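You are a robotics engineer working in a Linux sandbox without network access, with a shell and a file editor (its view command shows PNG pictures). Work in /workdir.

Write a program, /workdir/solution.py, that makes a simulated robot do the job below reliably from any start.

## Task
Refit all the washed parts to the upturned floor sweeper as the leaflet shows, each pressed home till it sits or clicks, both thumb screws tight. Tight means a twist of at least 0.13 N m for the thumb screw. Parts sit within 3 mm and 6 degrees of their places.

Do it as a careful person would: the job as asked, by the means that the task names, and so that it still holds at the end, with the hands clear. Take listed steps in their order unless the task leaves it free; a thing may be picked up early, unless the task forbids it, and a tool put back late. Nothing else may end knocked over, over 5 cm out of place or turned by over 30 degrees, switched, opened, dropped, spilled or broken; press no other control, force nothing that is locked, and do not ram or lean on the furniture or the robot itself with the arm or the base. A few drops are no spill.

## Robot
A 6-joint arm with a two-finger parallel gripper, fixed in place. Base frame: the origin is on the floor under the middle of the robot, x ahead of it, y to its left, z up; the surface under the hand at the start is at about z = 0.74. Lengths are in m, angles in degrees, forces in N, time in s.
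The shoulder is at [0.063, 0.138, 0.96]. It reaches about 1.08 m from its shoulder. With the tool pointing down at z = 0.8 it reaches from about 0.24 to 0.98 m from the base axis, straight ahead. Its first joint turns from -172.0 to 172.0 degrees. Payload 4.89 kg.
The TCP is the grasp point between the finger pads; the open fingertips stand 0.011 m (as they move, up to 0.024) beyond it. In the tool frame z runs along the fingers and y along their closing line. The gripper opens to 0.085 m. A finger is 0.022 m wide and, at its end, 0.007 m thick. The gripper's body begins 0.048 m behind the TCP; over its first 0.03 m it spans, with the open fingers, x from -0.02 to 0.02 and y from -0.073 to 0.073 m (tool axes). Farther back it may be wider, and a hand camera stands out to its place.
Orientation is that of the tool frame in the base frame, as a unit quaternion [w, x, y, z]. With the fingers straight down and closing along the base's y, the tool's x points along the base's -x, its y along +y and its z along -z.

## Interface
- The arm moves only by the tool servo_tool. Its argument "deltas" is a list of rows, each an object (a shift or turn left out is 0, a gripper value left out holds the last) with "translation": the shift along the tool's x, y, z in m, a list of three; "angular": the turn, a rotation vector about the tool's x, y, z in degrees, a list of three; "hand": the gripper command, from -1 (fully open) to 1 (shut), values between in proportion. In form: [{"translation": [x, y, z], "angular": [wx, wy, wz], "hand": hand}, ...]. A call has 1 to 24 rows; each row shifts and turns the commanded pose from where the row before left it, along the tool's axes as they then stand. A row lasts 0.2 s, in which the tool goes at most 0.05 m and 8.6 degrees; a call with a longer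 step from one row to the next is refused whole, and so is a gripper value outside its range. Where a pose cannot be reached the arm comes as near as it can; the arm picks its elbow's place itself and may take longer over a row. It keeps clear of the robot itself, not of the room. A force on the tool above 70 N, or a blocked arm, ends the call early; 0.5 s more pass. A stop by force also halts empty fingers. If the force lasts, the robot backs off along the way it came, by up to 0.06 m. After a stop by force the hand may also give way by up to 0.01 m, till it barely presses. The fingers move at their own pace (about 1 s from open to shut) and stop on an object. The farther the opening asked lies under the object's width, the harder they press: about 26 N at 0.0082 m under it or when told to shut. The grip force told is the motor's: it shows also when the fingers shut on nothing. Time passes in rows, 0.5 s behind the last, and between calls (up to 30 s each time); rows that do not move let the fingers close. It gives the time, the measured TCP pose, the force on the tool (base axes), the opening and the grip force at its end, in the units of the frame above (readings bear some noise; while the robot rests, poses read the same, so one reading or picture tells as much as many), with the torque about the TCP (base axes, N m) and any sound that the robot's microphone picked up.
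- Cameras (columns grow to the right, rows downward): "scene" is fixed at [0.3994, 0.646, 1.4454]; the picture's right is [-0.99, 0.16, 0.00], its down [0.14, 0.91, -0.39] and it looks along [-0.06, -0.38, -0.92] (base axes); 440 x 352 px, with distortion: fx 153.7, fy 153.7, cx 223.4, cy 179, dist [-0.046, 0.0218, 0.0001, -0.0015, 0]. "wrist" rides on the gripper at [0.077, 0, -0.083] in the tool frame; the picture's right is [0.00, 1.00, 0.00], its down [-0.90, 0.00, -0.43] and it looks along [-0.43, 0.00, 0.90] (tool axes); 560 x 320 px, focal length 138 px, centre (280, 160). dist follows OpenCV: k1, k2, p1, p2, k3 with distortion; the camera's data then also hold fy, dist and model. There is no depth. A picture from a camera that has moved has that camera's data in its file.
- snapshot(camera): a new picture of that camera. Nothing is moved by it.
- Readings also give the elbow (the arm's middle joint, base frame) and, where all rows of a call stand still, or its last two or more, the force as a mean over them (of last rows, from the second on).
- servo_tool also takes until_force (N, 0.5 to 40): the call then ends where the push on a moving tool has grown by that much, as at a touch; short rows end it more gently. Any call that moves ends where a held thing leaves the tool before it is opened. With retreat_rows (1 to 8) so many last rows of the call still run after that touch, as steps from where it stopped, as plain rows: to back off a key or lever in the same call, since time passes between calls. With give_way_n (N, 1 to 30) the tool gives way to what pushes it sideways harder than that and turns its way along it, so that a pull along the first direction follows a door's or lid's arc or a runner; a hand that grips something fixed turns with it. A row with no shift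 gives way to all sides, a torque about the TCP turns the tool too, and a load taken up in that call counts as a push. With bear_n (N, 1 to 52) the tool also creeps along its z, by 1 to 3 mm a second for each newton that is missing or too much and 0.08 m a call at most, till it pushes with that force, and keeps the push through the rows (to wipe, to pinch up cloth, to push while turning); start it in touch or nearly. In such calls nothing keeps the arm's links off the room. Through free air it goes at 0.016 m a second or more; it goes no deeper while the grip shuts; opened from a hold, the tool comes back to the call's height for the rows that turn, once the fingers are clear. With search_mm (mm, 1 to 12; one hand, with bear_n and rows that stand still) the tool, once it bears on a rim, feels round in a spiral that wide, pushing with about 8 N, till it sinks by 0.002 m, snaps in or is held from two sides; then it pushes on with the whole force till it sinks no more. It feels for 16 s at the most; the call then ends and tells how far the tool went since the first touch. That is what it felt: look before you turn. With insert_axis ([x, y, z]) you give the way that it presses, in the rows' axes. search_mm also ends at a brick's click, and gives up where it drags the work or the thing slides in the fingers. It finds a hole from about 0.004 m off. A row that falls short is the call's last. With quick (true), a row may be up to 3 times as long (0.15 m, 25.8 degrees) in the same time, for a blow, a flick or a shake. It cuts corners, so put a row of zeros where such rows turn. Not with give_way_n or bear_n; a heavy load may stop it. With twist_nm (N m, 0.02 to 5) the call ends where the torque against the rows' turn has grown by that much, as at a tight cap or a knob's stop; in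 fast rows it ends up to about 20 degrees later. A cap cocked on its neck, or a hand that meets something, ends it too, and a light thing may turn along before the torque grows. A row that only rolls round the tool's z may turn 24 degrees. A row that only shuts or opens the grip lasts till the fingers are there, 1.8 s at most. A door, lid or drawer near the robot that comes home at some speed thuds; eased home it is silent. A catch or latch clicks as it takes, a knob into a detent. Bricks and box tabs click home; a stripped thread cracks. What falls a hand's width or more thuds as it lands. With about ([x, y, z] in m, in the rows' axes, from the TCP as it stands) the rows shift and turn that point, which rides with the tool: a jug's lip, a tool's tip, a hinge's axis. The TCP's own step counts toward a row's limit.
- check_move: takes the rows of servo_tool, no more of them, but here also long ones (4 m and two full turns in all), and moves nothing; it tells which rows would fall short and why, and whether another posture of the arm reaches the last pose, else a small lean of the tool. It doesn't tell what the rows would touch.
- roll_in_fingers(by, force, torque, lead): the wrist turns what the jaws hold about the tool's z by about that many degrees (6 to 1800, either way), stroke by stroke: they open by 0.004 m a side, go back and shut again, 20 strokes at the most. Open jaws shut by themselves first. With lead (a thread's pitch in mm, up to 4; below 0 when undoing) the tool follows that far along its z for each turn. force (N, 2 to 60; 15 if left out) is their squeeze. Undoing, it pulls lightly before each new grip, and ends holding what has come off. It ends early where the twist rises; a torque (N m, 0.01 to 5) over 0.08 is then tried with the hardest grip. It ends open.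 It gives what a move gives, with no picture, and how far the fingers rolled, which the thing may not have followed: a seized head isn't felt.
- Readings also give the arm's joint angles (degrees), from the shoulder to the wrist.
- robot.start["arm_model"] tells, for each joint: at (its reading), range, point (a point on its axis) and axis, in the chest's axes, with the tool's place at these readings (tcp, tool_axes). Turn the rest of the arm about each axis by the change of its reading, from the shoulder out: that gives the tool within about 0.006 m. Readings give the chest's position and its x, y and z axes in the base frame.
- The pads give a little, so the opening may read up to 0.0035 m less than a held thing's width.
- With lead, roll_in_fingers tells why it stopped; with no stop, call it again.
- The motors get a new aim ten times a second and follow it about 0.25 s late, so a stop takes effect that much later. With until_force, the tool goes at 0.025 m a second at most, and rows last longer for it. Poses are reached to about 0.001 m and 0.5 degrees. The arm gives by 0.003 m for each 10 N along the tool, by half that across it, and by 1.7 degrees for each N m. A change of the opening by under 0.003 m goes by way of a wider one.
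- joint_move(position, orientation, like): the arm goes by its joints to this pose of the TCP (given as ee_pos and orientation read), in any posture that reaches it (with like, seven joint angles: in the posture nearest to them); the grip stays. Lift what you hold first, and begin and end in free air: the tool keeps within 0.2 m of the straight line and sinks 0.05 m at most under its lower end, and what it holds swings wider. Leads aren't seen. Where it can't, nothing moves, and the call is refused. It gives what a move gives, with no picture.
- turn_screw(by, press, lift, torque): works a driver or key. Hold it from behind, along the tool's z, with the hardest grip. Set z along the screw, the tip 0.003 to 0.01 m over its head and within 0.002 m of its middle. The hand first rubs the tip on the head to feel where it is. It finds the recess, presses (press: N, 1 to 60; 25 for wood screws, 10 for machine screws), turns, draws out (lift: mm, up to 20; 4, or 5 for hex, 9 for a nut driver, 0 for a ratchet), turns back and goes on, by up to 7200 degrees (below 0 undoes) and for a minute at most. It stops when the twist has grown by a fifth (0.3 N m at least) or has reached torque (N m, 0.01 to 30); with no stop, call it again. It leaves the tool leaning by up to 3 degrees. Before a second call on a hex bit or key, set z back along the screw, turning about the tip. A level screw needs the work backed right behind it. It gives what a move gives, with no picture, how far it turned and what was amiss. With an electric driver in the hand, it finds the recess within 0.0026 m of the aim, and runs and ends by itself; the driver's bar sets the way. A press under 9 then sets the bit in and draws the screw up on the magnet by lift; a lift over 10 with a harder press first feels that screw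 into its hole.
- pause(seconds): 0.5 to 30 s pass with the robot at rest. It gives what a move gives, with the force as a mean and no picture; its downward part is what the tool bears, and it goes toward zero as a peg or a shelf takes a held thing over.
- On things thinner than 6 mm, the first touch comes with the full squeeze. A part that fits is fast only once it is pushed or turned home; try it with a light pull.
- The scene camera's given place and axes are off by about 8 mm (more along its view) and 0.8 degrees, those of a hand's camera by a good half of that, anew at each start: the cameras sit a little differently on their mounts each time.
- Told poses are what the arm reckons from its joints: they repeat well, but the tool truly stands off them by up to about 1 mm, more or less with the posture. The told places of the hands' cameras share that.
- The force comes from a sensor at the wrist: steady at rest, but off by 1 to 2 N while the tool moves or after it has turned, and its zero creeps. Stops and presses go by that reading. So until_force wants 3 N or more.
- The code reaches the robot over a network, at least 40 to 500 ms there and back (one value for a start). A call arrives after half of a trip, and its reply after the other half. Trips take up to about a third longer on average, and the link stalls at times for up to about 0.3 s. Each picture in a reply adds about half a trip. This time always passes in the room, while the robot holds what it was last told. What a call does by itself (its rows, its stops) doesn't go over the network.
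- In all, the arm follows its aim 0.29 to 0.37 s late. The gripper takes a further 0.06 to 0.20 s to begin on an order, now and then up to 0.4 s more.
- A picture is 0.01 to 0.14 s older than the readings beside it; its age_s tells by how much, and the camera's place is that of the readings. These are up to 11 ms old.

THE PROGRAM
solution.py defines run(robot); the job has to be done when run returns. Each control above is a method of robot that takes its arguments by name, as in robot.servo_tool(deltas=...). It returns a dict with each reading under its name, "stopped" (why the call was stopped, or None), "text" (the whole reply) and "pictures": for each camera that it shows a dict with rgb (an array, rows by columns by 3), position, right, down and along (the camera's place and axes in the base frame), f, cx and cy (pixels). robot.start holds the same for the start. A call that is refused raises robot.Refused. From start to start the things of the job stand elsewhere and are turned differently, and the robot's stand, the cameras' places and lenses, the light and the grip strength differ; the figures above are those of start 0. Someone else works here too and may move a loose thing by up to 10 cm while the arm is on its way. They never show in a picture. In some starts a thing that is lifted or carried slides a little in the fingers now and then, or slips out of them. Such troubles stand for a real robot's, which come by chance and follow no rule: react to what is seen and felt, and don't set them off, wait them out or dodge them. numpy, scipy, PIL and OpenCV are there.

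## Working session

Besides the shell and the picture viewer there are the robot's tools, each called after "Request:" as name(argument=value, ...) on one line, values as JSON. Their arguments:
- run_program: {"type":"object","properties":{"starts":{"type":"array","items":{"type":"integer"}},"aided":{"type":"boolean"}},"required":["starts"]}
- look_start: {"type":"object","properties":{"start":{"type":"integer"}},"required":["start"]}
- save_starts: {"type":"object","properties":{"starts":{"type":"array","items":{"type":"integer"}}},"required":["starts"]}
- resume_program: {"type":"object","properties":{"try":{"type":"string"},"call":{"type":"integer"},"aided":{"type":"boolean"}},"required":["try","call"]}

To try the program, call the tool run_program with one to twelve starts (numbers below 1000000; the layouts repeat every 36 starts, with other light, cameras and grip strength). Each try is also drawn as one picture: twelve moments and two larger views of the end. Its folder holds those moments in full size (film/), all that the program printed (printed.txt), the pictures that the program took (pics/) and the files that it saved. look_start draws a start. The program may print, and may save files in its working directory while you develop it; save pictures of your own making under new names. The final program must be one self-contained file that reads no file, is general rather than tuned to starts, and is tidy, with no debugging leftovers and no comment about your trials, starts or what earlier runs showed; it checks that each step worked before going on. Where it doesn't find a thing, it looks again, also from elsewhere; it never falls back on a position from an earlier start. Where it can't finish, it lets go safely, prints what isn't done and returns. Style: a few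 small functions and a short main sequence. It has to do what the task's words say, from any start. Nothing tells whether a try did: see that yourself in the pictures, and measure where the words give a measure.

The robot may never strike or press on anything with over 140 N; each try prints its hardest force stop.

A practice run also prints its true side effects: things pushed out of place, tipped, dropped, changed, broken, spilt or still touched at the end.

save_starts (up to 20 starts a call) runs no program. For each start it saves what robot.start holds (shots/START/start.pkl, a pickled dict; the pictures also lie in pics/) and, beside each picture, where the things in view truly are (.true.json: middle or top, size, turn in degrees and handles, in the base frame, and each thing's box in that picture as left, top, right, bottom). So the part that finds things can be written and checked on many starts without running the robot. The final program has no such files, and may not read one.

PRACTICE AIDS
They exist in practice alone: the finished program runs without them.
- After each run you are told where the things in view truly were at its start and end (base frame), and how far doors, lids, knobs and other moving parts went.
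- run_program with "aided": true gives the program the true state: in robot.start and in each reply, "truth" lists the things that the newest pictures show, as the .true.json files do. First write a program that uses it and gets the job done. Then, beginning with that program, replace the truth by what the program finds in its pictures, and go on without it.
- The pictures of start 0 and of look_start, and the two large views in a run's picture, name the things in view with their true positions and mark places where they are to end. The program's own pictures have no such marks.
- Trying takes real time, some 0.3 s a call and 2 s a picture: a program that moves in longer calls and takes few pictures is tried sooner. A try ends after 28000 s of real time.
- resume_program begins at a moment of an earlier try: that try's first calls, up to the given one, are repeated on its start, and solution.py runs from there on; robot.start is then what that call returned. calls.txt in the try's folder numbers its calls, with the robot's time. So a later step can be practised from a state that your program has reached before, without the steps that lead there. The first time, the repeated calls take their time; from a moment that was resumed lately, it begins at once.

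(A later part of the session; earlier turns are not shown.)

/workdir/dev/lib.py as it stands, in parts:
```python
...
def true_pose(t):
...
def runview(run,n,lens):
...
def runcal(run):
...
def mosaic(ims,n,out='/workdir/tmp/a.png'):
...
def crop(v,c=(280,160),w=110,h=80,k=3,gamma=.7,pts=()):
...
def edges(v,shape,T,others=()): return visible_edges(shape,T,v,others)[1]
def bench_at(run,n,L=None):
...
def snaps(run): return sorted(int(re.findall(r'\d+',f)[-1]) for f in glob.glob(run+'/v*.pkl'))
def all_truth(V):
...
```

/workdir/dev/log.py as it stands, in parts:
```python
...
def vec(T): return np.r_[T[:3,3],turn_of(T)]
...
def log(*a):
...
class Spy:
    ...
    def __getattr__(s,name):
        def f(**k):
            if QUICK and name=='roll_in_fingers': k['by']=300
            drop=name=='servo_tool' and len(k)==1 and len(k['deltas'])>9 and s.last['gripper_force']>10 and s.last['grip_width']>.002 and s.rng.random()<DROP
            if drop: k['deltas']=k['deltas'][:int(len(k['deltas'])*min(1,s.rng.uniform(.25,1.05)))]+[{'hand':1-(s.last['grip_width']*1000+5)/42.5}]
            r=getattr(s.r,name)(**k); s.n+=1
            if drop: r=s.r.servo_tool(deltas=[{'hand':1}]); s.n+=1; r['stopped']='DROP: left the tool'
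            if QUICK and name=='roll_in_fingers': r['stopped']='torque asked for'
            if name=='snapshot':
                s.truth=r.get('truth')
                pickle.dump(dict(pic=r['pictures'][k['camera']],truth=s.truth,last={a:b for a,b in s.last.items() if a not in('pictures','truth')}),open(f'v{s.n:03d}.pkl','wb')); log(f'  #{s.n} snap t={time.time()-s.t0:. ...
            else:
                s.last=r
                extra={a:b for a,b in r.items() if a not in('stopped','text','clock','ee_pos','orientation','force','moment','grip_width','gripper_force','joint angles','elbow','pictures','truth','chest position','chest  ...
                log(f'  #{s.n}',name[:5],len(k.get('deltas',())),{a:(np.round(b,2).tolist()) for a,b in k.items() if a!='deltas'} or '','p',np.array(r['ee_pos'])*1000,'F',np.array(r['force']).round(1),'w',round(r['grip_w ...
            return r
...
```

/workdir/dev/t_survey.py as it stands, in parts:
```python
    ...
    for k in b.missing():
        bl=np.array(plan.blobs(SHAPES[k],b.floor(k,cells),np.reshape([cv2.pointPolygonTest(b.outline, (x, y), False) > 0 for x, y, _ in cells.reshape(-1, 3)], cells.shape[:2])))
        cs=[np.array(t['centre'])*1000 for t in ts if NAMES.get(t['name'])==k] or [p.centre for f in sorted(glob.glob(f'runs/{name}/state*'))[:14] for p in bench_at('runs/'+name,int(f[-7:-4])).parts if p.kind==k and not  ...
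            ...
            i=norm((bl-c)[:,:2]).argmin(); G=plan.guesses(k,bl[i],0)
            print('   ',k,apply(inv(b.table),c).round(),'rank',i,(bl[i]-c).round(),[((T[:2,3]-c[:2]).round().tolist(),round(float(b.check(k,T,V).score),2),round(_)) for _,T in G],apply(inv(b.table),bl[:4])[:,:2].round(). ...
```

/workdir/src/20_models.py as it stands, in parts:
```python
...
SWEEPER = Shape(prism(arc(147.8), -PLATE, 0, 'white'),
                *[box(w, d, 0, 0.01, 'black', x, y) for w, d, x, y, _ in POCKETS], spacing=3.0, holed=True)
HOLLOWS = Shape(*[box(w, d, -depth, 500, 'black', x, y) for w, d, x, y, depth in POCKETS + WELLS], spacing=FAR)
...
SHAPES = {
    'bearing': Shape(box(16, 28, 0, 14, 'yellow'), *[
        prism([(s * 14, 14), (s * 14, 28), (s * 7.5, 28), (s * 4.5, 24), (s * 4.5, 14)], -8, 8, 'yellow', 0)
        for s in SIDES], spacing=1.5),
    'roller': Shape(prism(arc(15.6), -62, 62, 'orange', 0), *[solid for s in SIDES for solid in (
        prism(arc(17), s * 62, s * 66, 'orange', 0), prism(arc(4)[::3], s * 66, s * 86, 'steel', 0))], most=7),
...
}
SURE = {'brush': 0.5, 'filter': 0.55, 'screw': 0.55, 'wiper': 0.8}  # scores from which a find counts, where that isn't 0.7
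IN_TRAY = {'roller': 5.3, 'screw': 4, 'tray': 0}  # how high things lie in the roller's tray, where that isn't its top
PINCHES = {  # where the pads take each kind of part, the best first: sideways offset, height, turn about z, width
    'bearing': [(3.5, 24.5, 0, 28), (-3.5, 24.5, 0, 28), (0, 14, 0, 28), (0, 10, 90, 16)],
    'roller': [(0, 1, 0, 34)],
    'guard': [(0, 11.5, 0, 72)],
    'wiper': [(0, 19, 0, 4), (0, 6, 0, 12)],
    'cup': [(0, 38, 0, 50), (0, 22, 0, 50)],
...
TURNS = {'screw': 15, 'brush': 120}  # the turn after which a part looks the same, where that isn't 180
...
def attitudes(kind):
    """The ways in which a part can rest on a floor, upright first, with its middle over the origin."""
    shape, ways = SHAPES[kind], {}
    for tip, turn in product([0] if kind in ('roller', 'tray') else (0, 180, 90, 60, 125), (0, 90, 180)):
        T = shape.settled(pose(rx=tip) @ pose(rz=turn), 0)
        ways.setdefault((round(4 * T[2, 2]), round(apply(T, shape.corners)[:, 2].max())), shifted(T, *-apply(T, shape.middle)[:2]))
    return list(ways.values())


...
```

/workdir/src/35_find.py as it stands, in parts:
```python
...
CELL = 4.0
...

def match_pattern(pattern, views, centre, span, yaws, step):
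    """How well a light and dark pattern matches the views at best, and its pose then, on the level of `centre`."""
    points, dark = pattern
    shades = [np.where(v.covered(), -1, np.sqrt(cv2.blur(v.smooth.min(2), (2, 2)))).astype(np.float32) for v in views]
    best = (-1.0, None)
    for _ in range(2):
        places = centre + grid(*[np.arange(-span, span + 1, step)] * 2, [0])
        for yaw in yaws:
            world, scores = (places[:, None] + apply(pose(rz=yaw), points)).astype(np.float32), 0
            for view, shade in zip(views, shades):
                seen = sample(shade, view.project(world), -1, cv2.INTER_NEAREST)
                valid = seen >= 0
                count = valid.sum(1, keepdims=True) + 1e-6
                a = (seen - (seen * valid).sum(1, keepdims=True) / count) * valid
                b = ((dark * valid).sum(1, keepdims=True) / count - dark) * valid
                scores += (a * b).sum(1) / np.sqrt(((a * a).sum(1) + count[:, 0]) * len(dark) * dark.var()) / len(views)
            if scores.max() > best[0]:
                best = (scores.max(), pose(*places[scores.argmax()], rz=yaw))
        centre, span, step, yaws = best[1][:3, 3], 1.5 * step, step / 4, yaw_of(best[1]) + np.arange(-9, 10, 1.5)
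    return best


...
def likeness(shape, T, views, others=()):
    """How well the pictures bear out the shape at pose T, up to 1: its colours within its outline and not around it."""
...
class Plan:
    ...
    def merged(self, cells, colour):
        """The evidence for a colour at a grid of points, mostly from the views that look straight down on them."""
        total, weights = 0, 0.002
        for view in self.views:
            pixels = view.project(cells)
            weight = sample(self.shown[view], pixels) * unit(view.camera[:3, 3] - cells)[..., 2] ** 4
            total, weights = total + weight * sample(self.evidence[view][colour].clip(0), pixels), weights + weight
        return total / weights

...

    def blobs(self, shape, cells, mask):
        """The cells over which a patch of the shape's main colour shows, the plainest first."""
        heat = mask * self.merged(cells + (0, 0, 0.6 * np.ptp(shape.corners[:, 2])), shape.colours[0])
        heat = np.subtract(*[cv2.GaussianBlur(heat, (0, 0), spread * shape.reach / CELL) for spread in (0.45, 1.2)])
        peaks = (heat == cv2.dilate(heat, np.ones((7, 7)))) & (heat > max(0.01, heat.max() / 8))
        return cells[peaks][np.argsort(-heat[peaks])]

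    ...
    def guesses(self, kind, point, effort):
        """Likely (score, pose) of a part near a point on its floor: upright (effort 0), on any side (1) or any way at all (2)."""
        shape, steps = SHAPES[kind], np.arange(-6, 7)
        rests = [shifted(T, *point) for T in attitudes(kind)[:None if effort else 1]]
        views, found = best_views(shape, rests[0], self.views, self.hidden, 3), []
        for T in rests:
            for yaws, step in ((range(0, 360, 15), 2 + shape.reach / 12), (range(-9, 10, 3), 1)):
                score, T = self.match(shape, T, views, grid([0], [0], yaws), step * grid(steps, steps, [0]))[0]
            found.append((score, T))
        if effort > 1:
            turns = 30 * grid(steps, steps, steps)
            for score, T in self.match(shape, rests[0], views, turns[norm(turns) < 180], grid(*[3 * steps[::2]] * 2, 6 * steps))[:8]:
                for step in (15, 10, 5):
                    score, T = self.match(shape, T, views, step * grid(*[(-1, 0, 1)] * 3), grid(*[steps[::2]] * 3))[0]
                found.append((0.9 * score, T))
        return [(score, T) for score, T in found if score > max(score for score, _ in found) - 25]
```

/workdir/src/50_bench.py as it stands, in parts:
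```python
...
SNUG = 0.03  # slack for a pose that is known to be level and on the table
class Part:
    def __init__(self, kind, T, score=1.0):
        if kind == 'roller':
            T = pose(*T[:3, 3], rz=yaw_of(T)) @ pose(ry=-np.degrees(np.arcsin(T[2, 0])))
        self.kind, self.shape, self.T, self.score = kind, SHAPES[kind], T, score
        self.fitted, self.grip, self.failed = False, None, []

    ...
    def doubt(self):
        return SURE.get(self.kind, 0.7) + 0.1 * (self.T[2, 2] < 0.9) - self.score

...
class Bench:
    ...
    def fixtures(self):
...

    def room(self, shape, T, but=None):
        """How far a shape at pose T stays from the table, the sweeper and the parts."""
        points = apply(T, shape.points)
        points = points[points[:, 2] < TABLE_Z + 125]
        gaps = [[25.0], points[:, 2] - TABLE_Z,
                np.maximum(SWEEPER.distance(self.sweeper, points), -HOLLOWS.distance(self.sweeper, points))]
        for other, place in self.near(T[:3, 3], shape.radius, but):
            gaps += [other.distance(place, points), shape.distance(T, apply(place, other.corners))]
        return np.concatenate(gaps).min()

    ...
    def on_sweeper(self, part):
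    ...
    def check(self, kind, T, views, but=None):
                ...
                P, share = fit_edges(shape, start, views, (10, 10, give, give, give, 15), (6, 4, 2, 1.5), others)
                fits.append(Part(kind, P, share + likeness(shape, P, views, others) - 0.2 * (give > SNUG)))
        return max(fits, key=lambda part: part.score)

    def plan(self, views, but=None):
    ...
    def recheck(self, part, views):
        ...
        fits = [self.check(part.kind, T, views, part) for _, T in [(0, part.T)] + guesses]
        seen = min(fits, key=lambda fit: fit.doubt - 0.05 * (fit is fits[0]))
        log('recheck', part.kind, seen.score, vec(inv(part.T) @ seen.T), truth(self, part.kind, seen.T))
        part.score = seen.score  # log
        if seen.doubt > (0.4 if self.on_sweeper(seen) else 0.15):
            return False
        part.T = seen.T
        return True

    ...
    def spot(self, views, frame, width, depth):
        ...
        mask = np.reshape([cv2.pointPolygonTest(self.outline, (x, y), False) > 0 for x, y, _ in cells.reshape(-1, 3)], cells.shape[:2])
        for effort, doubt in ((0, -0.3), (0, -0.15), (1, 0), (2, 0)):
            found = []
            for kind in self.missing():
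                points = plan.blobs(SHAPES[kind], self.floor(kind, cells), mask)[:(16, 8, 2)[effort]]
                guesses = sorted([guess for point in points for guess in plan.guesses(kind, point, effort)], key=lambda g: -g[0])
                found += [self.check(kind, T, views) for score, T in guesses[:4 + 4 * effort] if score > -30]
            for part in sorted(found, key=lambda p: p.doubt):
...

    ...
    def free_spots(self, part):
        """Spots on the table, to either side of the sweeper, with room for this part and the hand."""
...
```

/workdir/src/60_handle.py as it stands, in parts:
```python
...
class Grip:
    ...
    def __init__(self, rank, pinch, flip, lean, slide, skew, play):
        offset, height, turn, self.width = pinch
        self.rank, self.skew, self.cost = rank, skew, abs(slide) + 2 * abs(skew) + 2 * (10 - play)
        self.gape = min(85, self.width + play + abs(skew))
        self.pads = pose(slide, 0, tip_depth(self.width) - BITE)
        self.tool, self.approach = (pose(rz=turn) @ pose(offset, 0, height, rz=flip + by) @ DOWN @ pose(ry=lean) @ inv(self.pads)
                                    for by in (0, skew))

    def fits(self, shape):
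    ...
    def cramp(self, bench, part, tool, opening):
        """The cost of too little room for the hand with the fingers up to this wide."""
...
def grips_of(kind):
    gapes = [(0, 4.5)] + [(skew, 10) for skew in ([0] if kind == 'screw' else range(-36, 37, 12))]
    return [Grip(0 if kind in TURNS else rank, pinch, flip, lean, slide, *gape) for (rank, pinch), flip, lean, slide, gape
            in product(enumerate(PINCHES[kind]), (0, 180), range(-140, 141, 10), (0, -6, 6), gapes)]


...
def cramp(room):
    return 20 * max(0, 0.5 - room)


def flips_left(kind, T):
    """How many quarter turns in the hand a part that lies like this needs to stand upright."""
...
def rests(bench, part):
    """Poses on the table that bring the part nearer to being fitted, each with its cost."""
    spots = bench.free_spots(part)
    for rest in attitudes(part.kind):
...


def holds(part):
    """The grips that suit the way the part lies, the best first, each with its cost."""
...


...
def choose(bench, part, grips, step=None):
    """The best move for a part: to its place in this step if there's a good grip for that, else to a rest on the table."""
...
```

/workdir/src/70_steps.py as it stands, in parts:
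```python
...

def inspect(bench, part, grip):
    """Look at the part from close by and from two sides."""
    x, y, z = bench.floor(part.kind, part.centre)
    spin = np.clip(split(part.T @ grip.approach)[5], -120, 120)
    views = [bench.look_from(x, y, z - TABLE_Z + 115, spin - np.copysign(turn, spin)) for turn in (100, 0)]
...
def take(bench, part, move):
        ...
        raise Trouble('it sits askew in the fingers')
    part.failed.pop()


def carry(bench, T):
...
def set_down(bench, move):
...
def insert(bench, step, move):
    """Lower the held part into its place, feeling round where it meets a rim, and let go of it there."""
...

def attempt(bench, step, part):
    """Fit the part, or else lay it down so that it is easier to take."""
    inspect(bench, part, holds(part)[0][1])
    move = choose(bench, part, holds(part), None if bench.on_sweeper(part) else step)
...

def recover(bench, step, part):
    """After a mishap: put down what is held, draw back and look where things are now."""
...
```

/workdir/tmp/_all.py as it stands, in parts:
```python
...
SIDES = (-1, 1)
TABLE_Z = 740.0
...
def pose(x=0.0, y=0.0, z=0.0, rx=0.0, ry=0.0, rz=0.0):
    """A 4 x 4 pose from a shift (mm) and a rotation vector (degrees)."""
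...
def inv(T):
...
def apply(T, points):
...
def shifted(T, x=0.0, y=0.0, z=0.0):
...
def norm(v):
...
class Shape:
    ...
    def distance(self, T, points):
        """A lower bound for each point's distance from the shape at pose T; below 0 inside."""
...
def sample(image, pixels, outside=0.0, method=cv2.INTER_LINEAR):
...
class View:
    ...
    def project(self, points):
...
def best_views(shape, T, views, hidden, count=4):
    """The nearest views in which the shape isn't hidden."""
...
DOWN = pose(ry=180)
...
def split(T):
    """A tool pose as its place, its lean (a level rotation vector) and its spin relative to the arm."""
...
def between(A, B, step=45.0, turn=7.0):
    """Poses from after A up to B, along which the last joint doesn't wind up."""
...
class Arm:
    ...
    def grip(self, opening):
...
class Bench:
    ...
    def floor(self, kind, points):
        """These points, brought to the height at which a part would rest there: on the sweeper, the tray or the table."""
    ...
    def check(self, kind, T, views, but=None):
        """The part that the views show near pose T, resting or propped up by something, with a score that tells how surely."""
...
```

View /workdir/tmp/a.png

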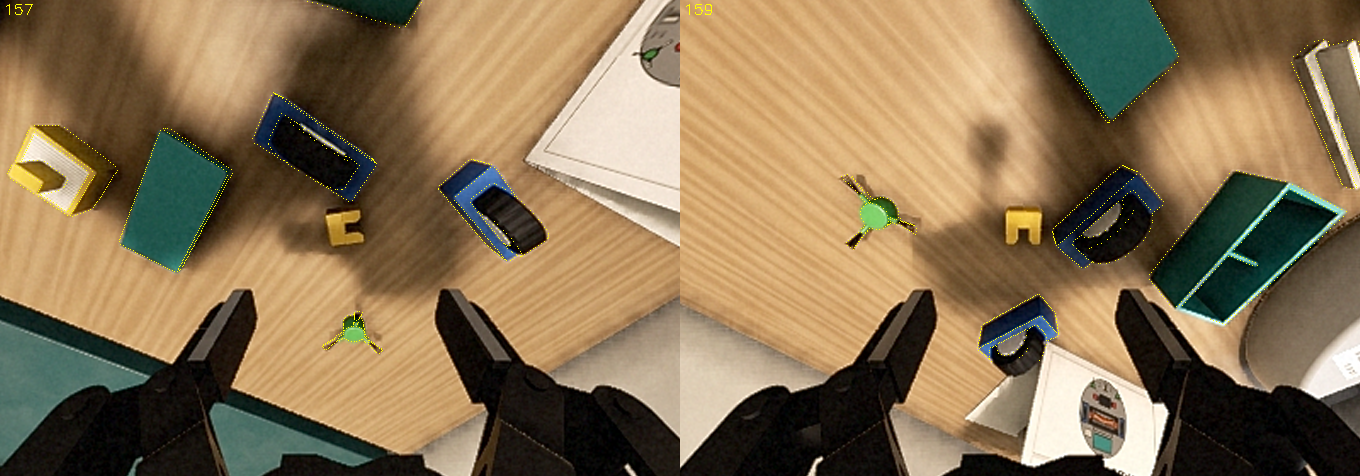

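```bash
cd /workdir && cat > tmp/e.py <<'P'
from dev.sub import *
f='60_handle.py'
sub(f,"""        offset, height, turn, self.width = pinch
""","""        middle, self.width = pinch
""")
sub(f,"""(pose(rz=turn) @ pose(offset, 0, height, rz=flip + by) @ DOWN @ pose(ry=lean) @ inv(self.pads)
                                    for by in (0, skew))""","""(middle @ pose(rz=flip + by) @ DOWN @ pose(ry=lean) @ inv(self.pads) for by in (0, skew))""")
sub(f,"""    gapes = [(0, 4.5)]""","""    top = SHAPES[kind].corners[:, 2].max()
    pinches = [(pose(rz=turn) @ pose(offset, 0, height), width) for offset, height, turn, width in PINCHES[kind]]
    pinches += [(pose(z=top / 2, rx=90 * s), top) for s in SIDES]  # from foot to top, for a part that lies on its side
    gapes = [(0, 4.5)]""")
sub(f,"enumerate(PINCHES[kind]), (0","enumerate(pinches), (0")
sub(f,"20 * max(0, 0.5 - room)","30 * max(0, 0.5 - room)")
between(f,"    spots = bench.free_spots(part)","def holds",'''    spots, now = bench.free_spots(part), flips_left(part.kind, part.T)
    for rest in attitudes(part.kind):
        flips = flips_left(part.kind, rest)
        cost = 100 * (1 + flips + part.moves * (flips >= now))
        for spot, yaw in product(spots * (flips <= now), range(0, 360, 45)):
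            goal = pose(*spot[:2], TABLE_Z, rz=yaw) @ rest
            yield cost + 0.02 * norm(spot - part.centre) + cramp(bench.room(part.shape, shifted(goal, z=8), part) - 7), goal


''')
f='50_bench.py'
sub(f,"self.fitted, self.grip, self.failed = False, None, []","self.fitted, self.pressed, self.grip, self.failed, self.moves = False, False, None, [], 0")
sub(f,"""        return SURE.get(self.kind, 0.7) + 0.1 * (self.T[2, 2] < 0.9) - self.score""",'''        """Below 0 if the part is surely there. The larger it is, the less likely it has tipped over."""
        return SURE.get(self.kind, 0.7) + min((self.shape.reach / 140) ** 2, 0.18) * (1 - self.T[2, 2]) - self.score''')
sub(f,"fit.doubt - 0.05 * (fit is fits[0])","fit.doubt - 0.08 * (fit is fits[0])")
sub(f,"""                fits.append(Part(kind, P, share + likeness(shape, P, views, others) - 0.2 * (give > SNUG)))""",
"""                sunk = max(0, -3 - self.aloft(apply(P, shape.points)).min())
                fits.append(Part(kind, P, share + likeness(shape, P, views, others) - 0.2 * (give > SNUG) - 0.04 * sunk))""")
sub(f,"""        gaps = [[25.0], points[:, 2] - TABLE_Z,
                np.maximum(SWEEPER.distance(self.sweeper, points), -HOLLOWS.distance(self.sweeper, points))]
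""","""        gaps = [[25.0], self.aloft(points)]
""")
sub(f,"    def room(",'''    def aloft(self, points):
        """How far points stay from the table and the sweeper's body."""
        body = np.maximum(SWEEPER.distance(self.sweeper, points), -HOLLOWS.distance(self.sweeper, points))
        return np.minimum(body, points[:, 2] - TABLE_Z)

    def room(''')
sub('20_models.py',"""        ways.setdefault((round(4 * T[2, 2]), round(apply(T, shape.corners)[:, 2].max())), shifted(T, *-apply(T, shape.middle)[:2]))
""","""        height = apply(T, shape.corners)[:, 2].max()
        if height < 15 + 1.5 * shape.corners[:, 2].max():
            ways.setdefault((round(4 * T[2, 2]), round(height)), shifted(T, *-apply(T, shape.middle)[:2]))
""")
sub('35_find.py',"score > max(score for score, _ in found) - 25]","score > max(2, max(score for score, _ in found) - 25)]")
sub('50_bench.py',"for score, T in guesses[:4 + 4 * effort] if score > -30]","for _, T in guesses[:4 + 4 * effort]]")
f='70_steps.py'
sub(f,"def inspect(bench, part, grip):","def inspect(bench, part):")
sub(f,"spin = np.clip(split(part.T @ grip.approach)[5], -120, 120)","spin = next((split(part.T @ grip.approach)[5].clip(-120, 120) for _, grip in holds(part)), 0)")
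sub(f,"    part.failed.pop()\n","    part.failed.pop()\n    part.pressed = False\n")
between(f,"    inspect(bench, part, holds","def recover",'''    inspect(bench, part)
    if part.pressed or not in_place(bench, step, part):
        move = choose(bench, part, holds(part), None if bench.on_sweeper(part) else step)
        take(bench, part, move)
        if not move.final:
            part.moves += 1
            return set_down(bench, move)
        insert(bench, step, move)
    part.pressed = True
    (tighten if step.kind == 'screw' else press_home)(bench, step)
    part.fitted = True


''')
sub(f,"def attempt(",'''def in_place(bench, step, part):
    off = inv(bench.sweeper @ pose(*step.place)) @ part.T
    return norm(off[:2, 3]) < 4 and off[2, 3] < step.inside and off[2, 2] > 0.99 and (part.kind in TURNS or abs(off[1, 0]) < 0.1)


def attempt(''')
sub('dev/log.py',"min(1,s.rng.uniform(.25,1.05)))]","min(1,s.rng.uniform(.25,1.05)))][:23]")
P
./py tmp/e.py && bash build.sh dev/log.py; ./two dev/t_close.py '016_*'; ./two dev/t_survey.py '01[56]_*' | grep -v "^ "
```

```text
_start1 mean 1.3 score 1.14 | bearing 1.05 [-1 1 0] y1 t10 #108 
start31 mean 2.0 score 1.04 | wiper 0.81 [-1 0 0] y0 t0 #134 | wiper 0.54 [-4 3 -7] y0 t0 #152
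s each 0.9
start22 mean 0.8 score 1.25 
_start5 mean 0.7 score 1.01 | wiper 0.73 [0 0 0] y0 t0 #118 
s each 1.0
015_start1 22 [] | roller 1.04 [ 1 -3 5] y0 t0 | cover 0.78 [ 0 -1 0] y0 t0
015_start12 22 [] 
015_start18 21 [] | filter 0.80 [-1 1 0] y-9 t0 | filter 0.68 [ 0 1 -1] y-11 t0 
015_start5 40 ['caster'] | cover 0.78 [-1 0 0] y0 t0 | filter 0.56 [2 1 0] y12 t0
016_start1 16 [] | roller 1.02 [ 1 -3 5] y0 t0 
016_start31 34 [] | cup? 0.76
015_start11 48 ['wiper', 'caster'] 
015_start16 36 ['caster'] 
015_start3 24 [] 
015_start8 20 [] | screw 0.74 [ 8 -8 -4] y0 t-91
016_start22 30 ['caster'] 
016_start5 40 ['caster'] | filter 0.57 [ 1 0 -1] y11 t0
```

```bash
cd /workdir && cat > tmp/e.py <<'P'
from dev.sub import *
between('35_find.py',"    def blobs(","    def match",'''    def blobs(self, shape, cells, mask, count):
        """Cells over which the plainest patches of the shape's main colour show, alone or with its second colour."""
        heats = [mask * self.merged(cells + (0, 0, 0.6 * np.ptp(shape.corners[:, 2])), colour) for colour in shape.colours[:2]]
        main, second = (np.subtract(*[cv2.GaussianBlur(heat, (0, 0), k * shape.reach / CELL) for k in (0.45, 1.2)]).clip(0) for heat in heats)
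        peaks = False
        for heat in (main, np.sqrt(main * second)):
            heat = heat * (heat == cv2.dilate(heat, np.ones((7, 7))))
            peaks |= heat >= max(0.01, heat.max() / 8, np.sort(heat, None)[-count])
        return cells[peaks]

''')
sub('35_find.py',"sample(self.evidence[view][colour].clip(0), pixels), weights + weight\n        return total / weights","sample(self.evidence[view][colour].clip(0) ** 0.5, pixels), weights + weight\n        return (total / weights) ** 2")
sub('50_bench.py',"mask)[:(16, 8, 2)[effort]]","mask, (14, 5, 2)[effort])")
sub('20_models.py',"'wiper': 0.8}","'cup': 0.6, 'wiper': 0.75}")
sub('50_bench.py',"else 0.15)","else 0.2)")
sub('dev/t_survey.py',"cells.shape[:2]))","cells.shape[:2]),14)")
sub('dev/t_survey.py',",apply(inv(b.table),bl[:4])[:,:2].round().tolist())",",sorted([round(s) for p in bl for s,_ in plan.guesses(k,p,0)])[::-1][:6])")
P
./py tmp/e.py;  ./two dev/t_survey.py '01[56]_*' | grep -v '\[\] *$'
```

```text
015_start1 63 ['wiper', 'cover'] | roller 1.04 [ 1 -3 5] y0 t0 
 wiper [244. -38. 13.] rank 6 [ -6. 4. -13.] [([-1.0, -1.0], 1.31, 103)] [169, 136, 120, 111, 103, 55]
015_start18 24 [] | filter 0.80 [-1 1 0] y-9 t0 | filter 0.68 [ 0 1 -1] y-11 t0 
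015_start5 36 [] | cover 0.77 [-2 0 0] y0 t0 | filter 0.56 [2 1 0] y12 t0
016_start1 31 ['cover'] | roller 1.02 [ 1 -3 5] y0 t0 
015_start11 51 ['wiper', 'caster'] 
 wiper [273. -25. 13.] rank 7 [ -1. -0. -13.] [([-1.0, -1.0], 1.02, 60)] [154, 119, 105, 92, 60, 43]
 caster [-489. -49. 17.] rank 16 [ 7. 9. -17.] [([-3.0, 1.0], 0.63, 15)] [69, 68, 68, 53, 52, 51]
015_start16 46 ['caster'] 
 caster [-512. -63. 21.] rank 13 [ 13. 0. -21.] [([0.0, -1.0], 0.76, 73)] [76, 73, 71, 71, 69, 68]
015_start8 18 [] | screw 0.74 [ 8 -8 -4] y0 t-91
016_start5 39 [] | cover 0.78 [-1 0 0] y0 t0 | filter 0.57 [ 2 0 -1] y12 t0
```

```bash
cd /workdir && cat > tmp/e.py <<'P'
from dev.sub import *
sub('50_bench.py',"for effort, doubt in ((0, -0.3), (0, -0.15), (1, 0), (2, 0)):","for effort, count, doubt in ((0, 4, -0.3), (0, 14, -0.15), (0, 14, 0), (1, 6, 0), (2, 2, 0)):")
sub('50_bench.py',"(14, 5, 2)[effort])","count)")
sub('50_bench.py',"guesses[:4 + 4 * effort]","guesses[:count + 4 * effort]")
P
./py tmp/e.py; cat > tmp/q.py <<'P'
from dev.lib import *
ims=[]
for run,k,c in(('016_start1','cover',(228,605,747)),('015_start11','caster',None),('015_start8','screw',(270,651,752))):
    run='runs/'+run; L,B=runcal(run); V=[runview(run,n,L) for n in snaps(run)[6:16]]; b=bench_at(run,60)
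    t=min([t for t in all_truth(V) if NAMES.get(t['name'])==k],key=lambda t:norm(np.array(t['centre'])*1000-(c or 0))); T=true_pose(t)[1]
    if T is None: T=[p for p in b.parts if p.kind==k and p.T[2,2]<.9][0].T
    for v in best_views(SHAPES[k],T,V,b.fixtures(),3): ims.append(crop(v,v.project(T[:3,3]),45,45,2,.8,[(edges(v,SHAPES[k],T),(0,255,255))]))
mosaic(ims,8)
P
./py tmp/q.py;  ./two dev/t_survey.py '01[56]_*' | grep -v '\[\] *$'
```

```text
015_start1 35 ['cover'] | roller 1.04 [ 1 -3 5] y0 t0 
015_start18 19 [] | filter 0.80 [-1 1 0] y-9 t0 | filter 0.68 [ 0 1 -1] y-11 t0 
015_start5 31 [] | cover 0.77 [-2 0 0] y0 t0 | filter 0.56 [2 1 0] y12 t0
016_start1 31 ['cover'] | roller 1.02 [ 1 -3 5] y0 t0 
016_start31 23 ['cup'] 
 cup [319. 146. 17.] rank 1 [ 8. -5. -17.] [] [211, 153, 98, 15]
015_start11 45 ['caster'] 
 caster [-489. -49. 17.] rank 16 [ 7. 9. -17.] [([-3.0, 1.0], 0.63, 15)] [69, 68, 68, 53, 52, 51]
015_start16 21 [] | caster 0.78 [1 0 0] y-0 t0
015_start8 18 [] | screw 0.74 [ 8 -8 -4] y0 t-91
016_start5 25 [] | cover 0.78 [-1 0 0] y0 t0 | filter 0.57 [ 2 0 -1] y12 t0Traceback (most recent call last):
  File "/workdir/tmp/q.py", line 5, in <module>
    t=min([t for t in all_truth(V) if NAMES.get(t['name'])==k],key=lambda t:norm(np.array(t['centre'])*1000-(c or 0))); T=true_pose(t)[1]
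ValueError: min() iterable argument is empty
```

View /workdir/tmp/a.png

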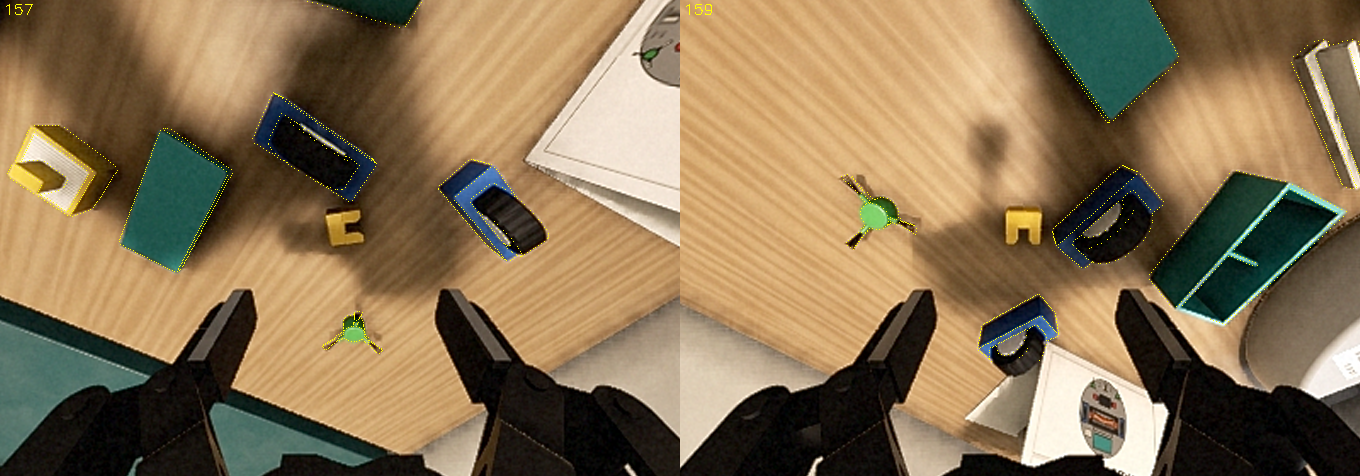

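```bash
cd /workdir && cat > tmp/q.py <<'P'
from dev.lib import *
ims=[]
for run,k,n in(('016_start1','cover',60),('015_start11','caster',430),('016_start31','cup',60)):
    run='runs/'+run; L,B=runcal(run); V=[runview(run,n,L) for n in snaps(run)[6:16]]; b=bench_at(run,n)
    me=[p for p in b.parts if p.kind==k][0]; T=me.T
    print(k,b.floor(k,me.centre),b.check(k,T,V,me).score,[(round(s),vec(inv(T)@G).round()) for s,G in b.plan(V,me).guesses(k,b.floor(k,me.centre),0)])
    for v in best_views(SHAPES[k],T,V,b.fixtures(),3): ims.append(crop(v,v.project(T[:3,3]),45,45,2,.8,[(edges(v,SHAPES[k],T),(0,255,255))]))
mosaic(ims,8)
P
./py tmp/q.py
```

```text
cover [226.87 604.8  740.  ] 0.7749387063483772 [(37, array([-1., -1.,  0.,  0.,  0., -0.]))]
caster [380.32 296.05 802.  ] 0.25802194631478725 [(12, array([-28.,  16.,  12.,  -0.,  -0.,  -9.]))]
cup [ 789.46 -152.77  740.  ] 0.7594616797022264 []
```

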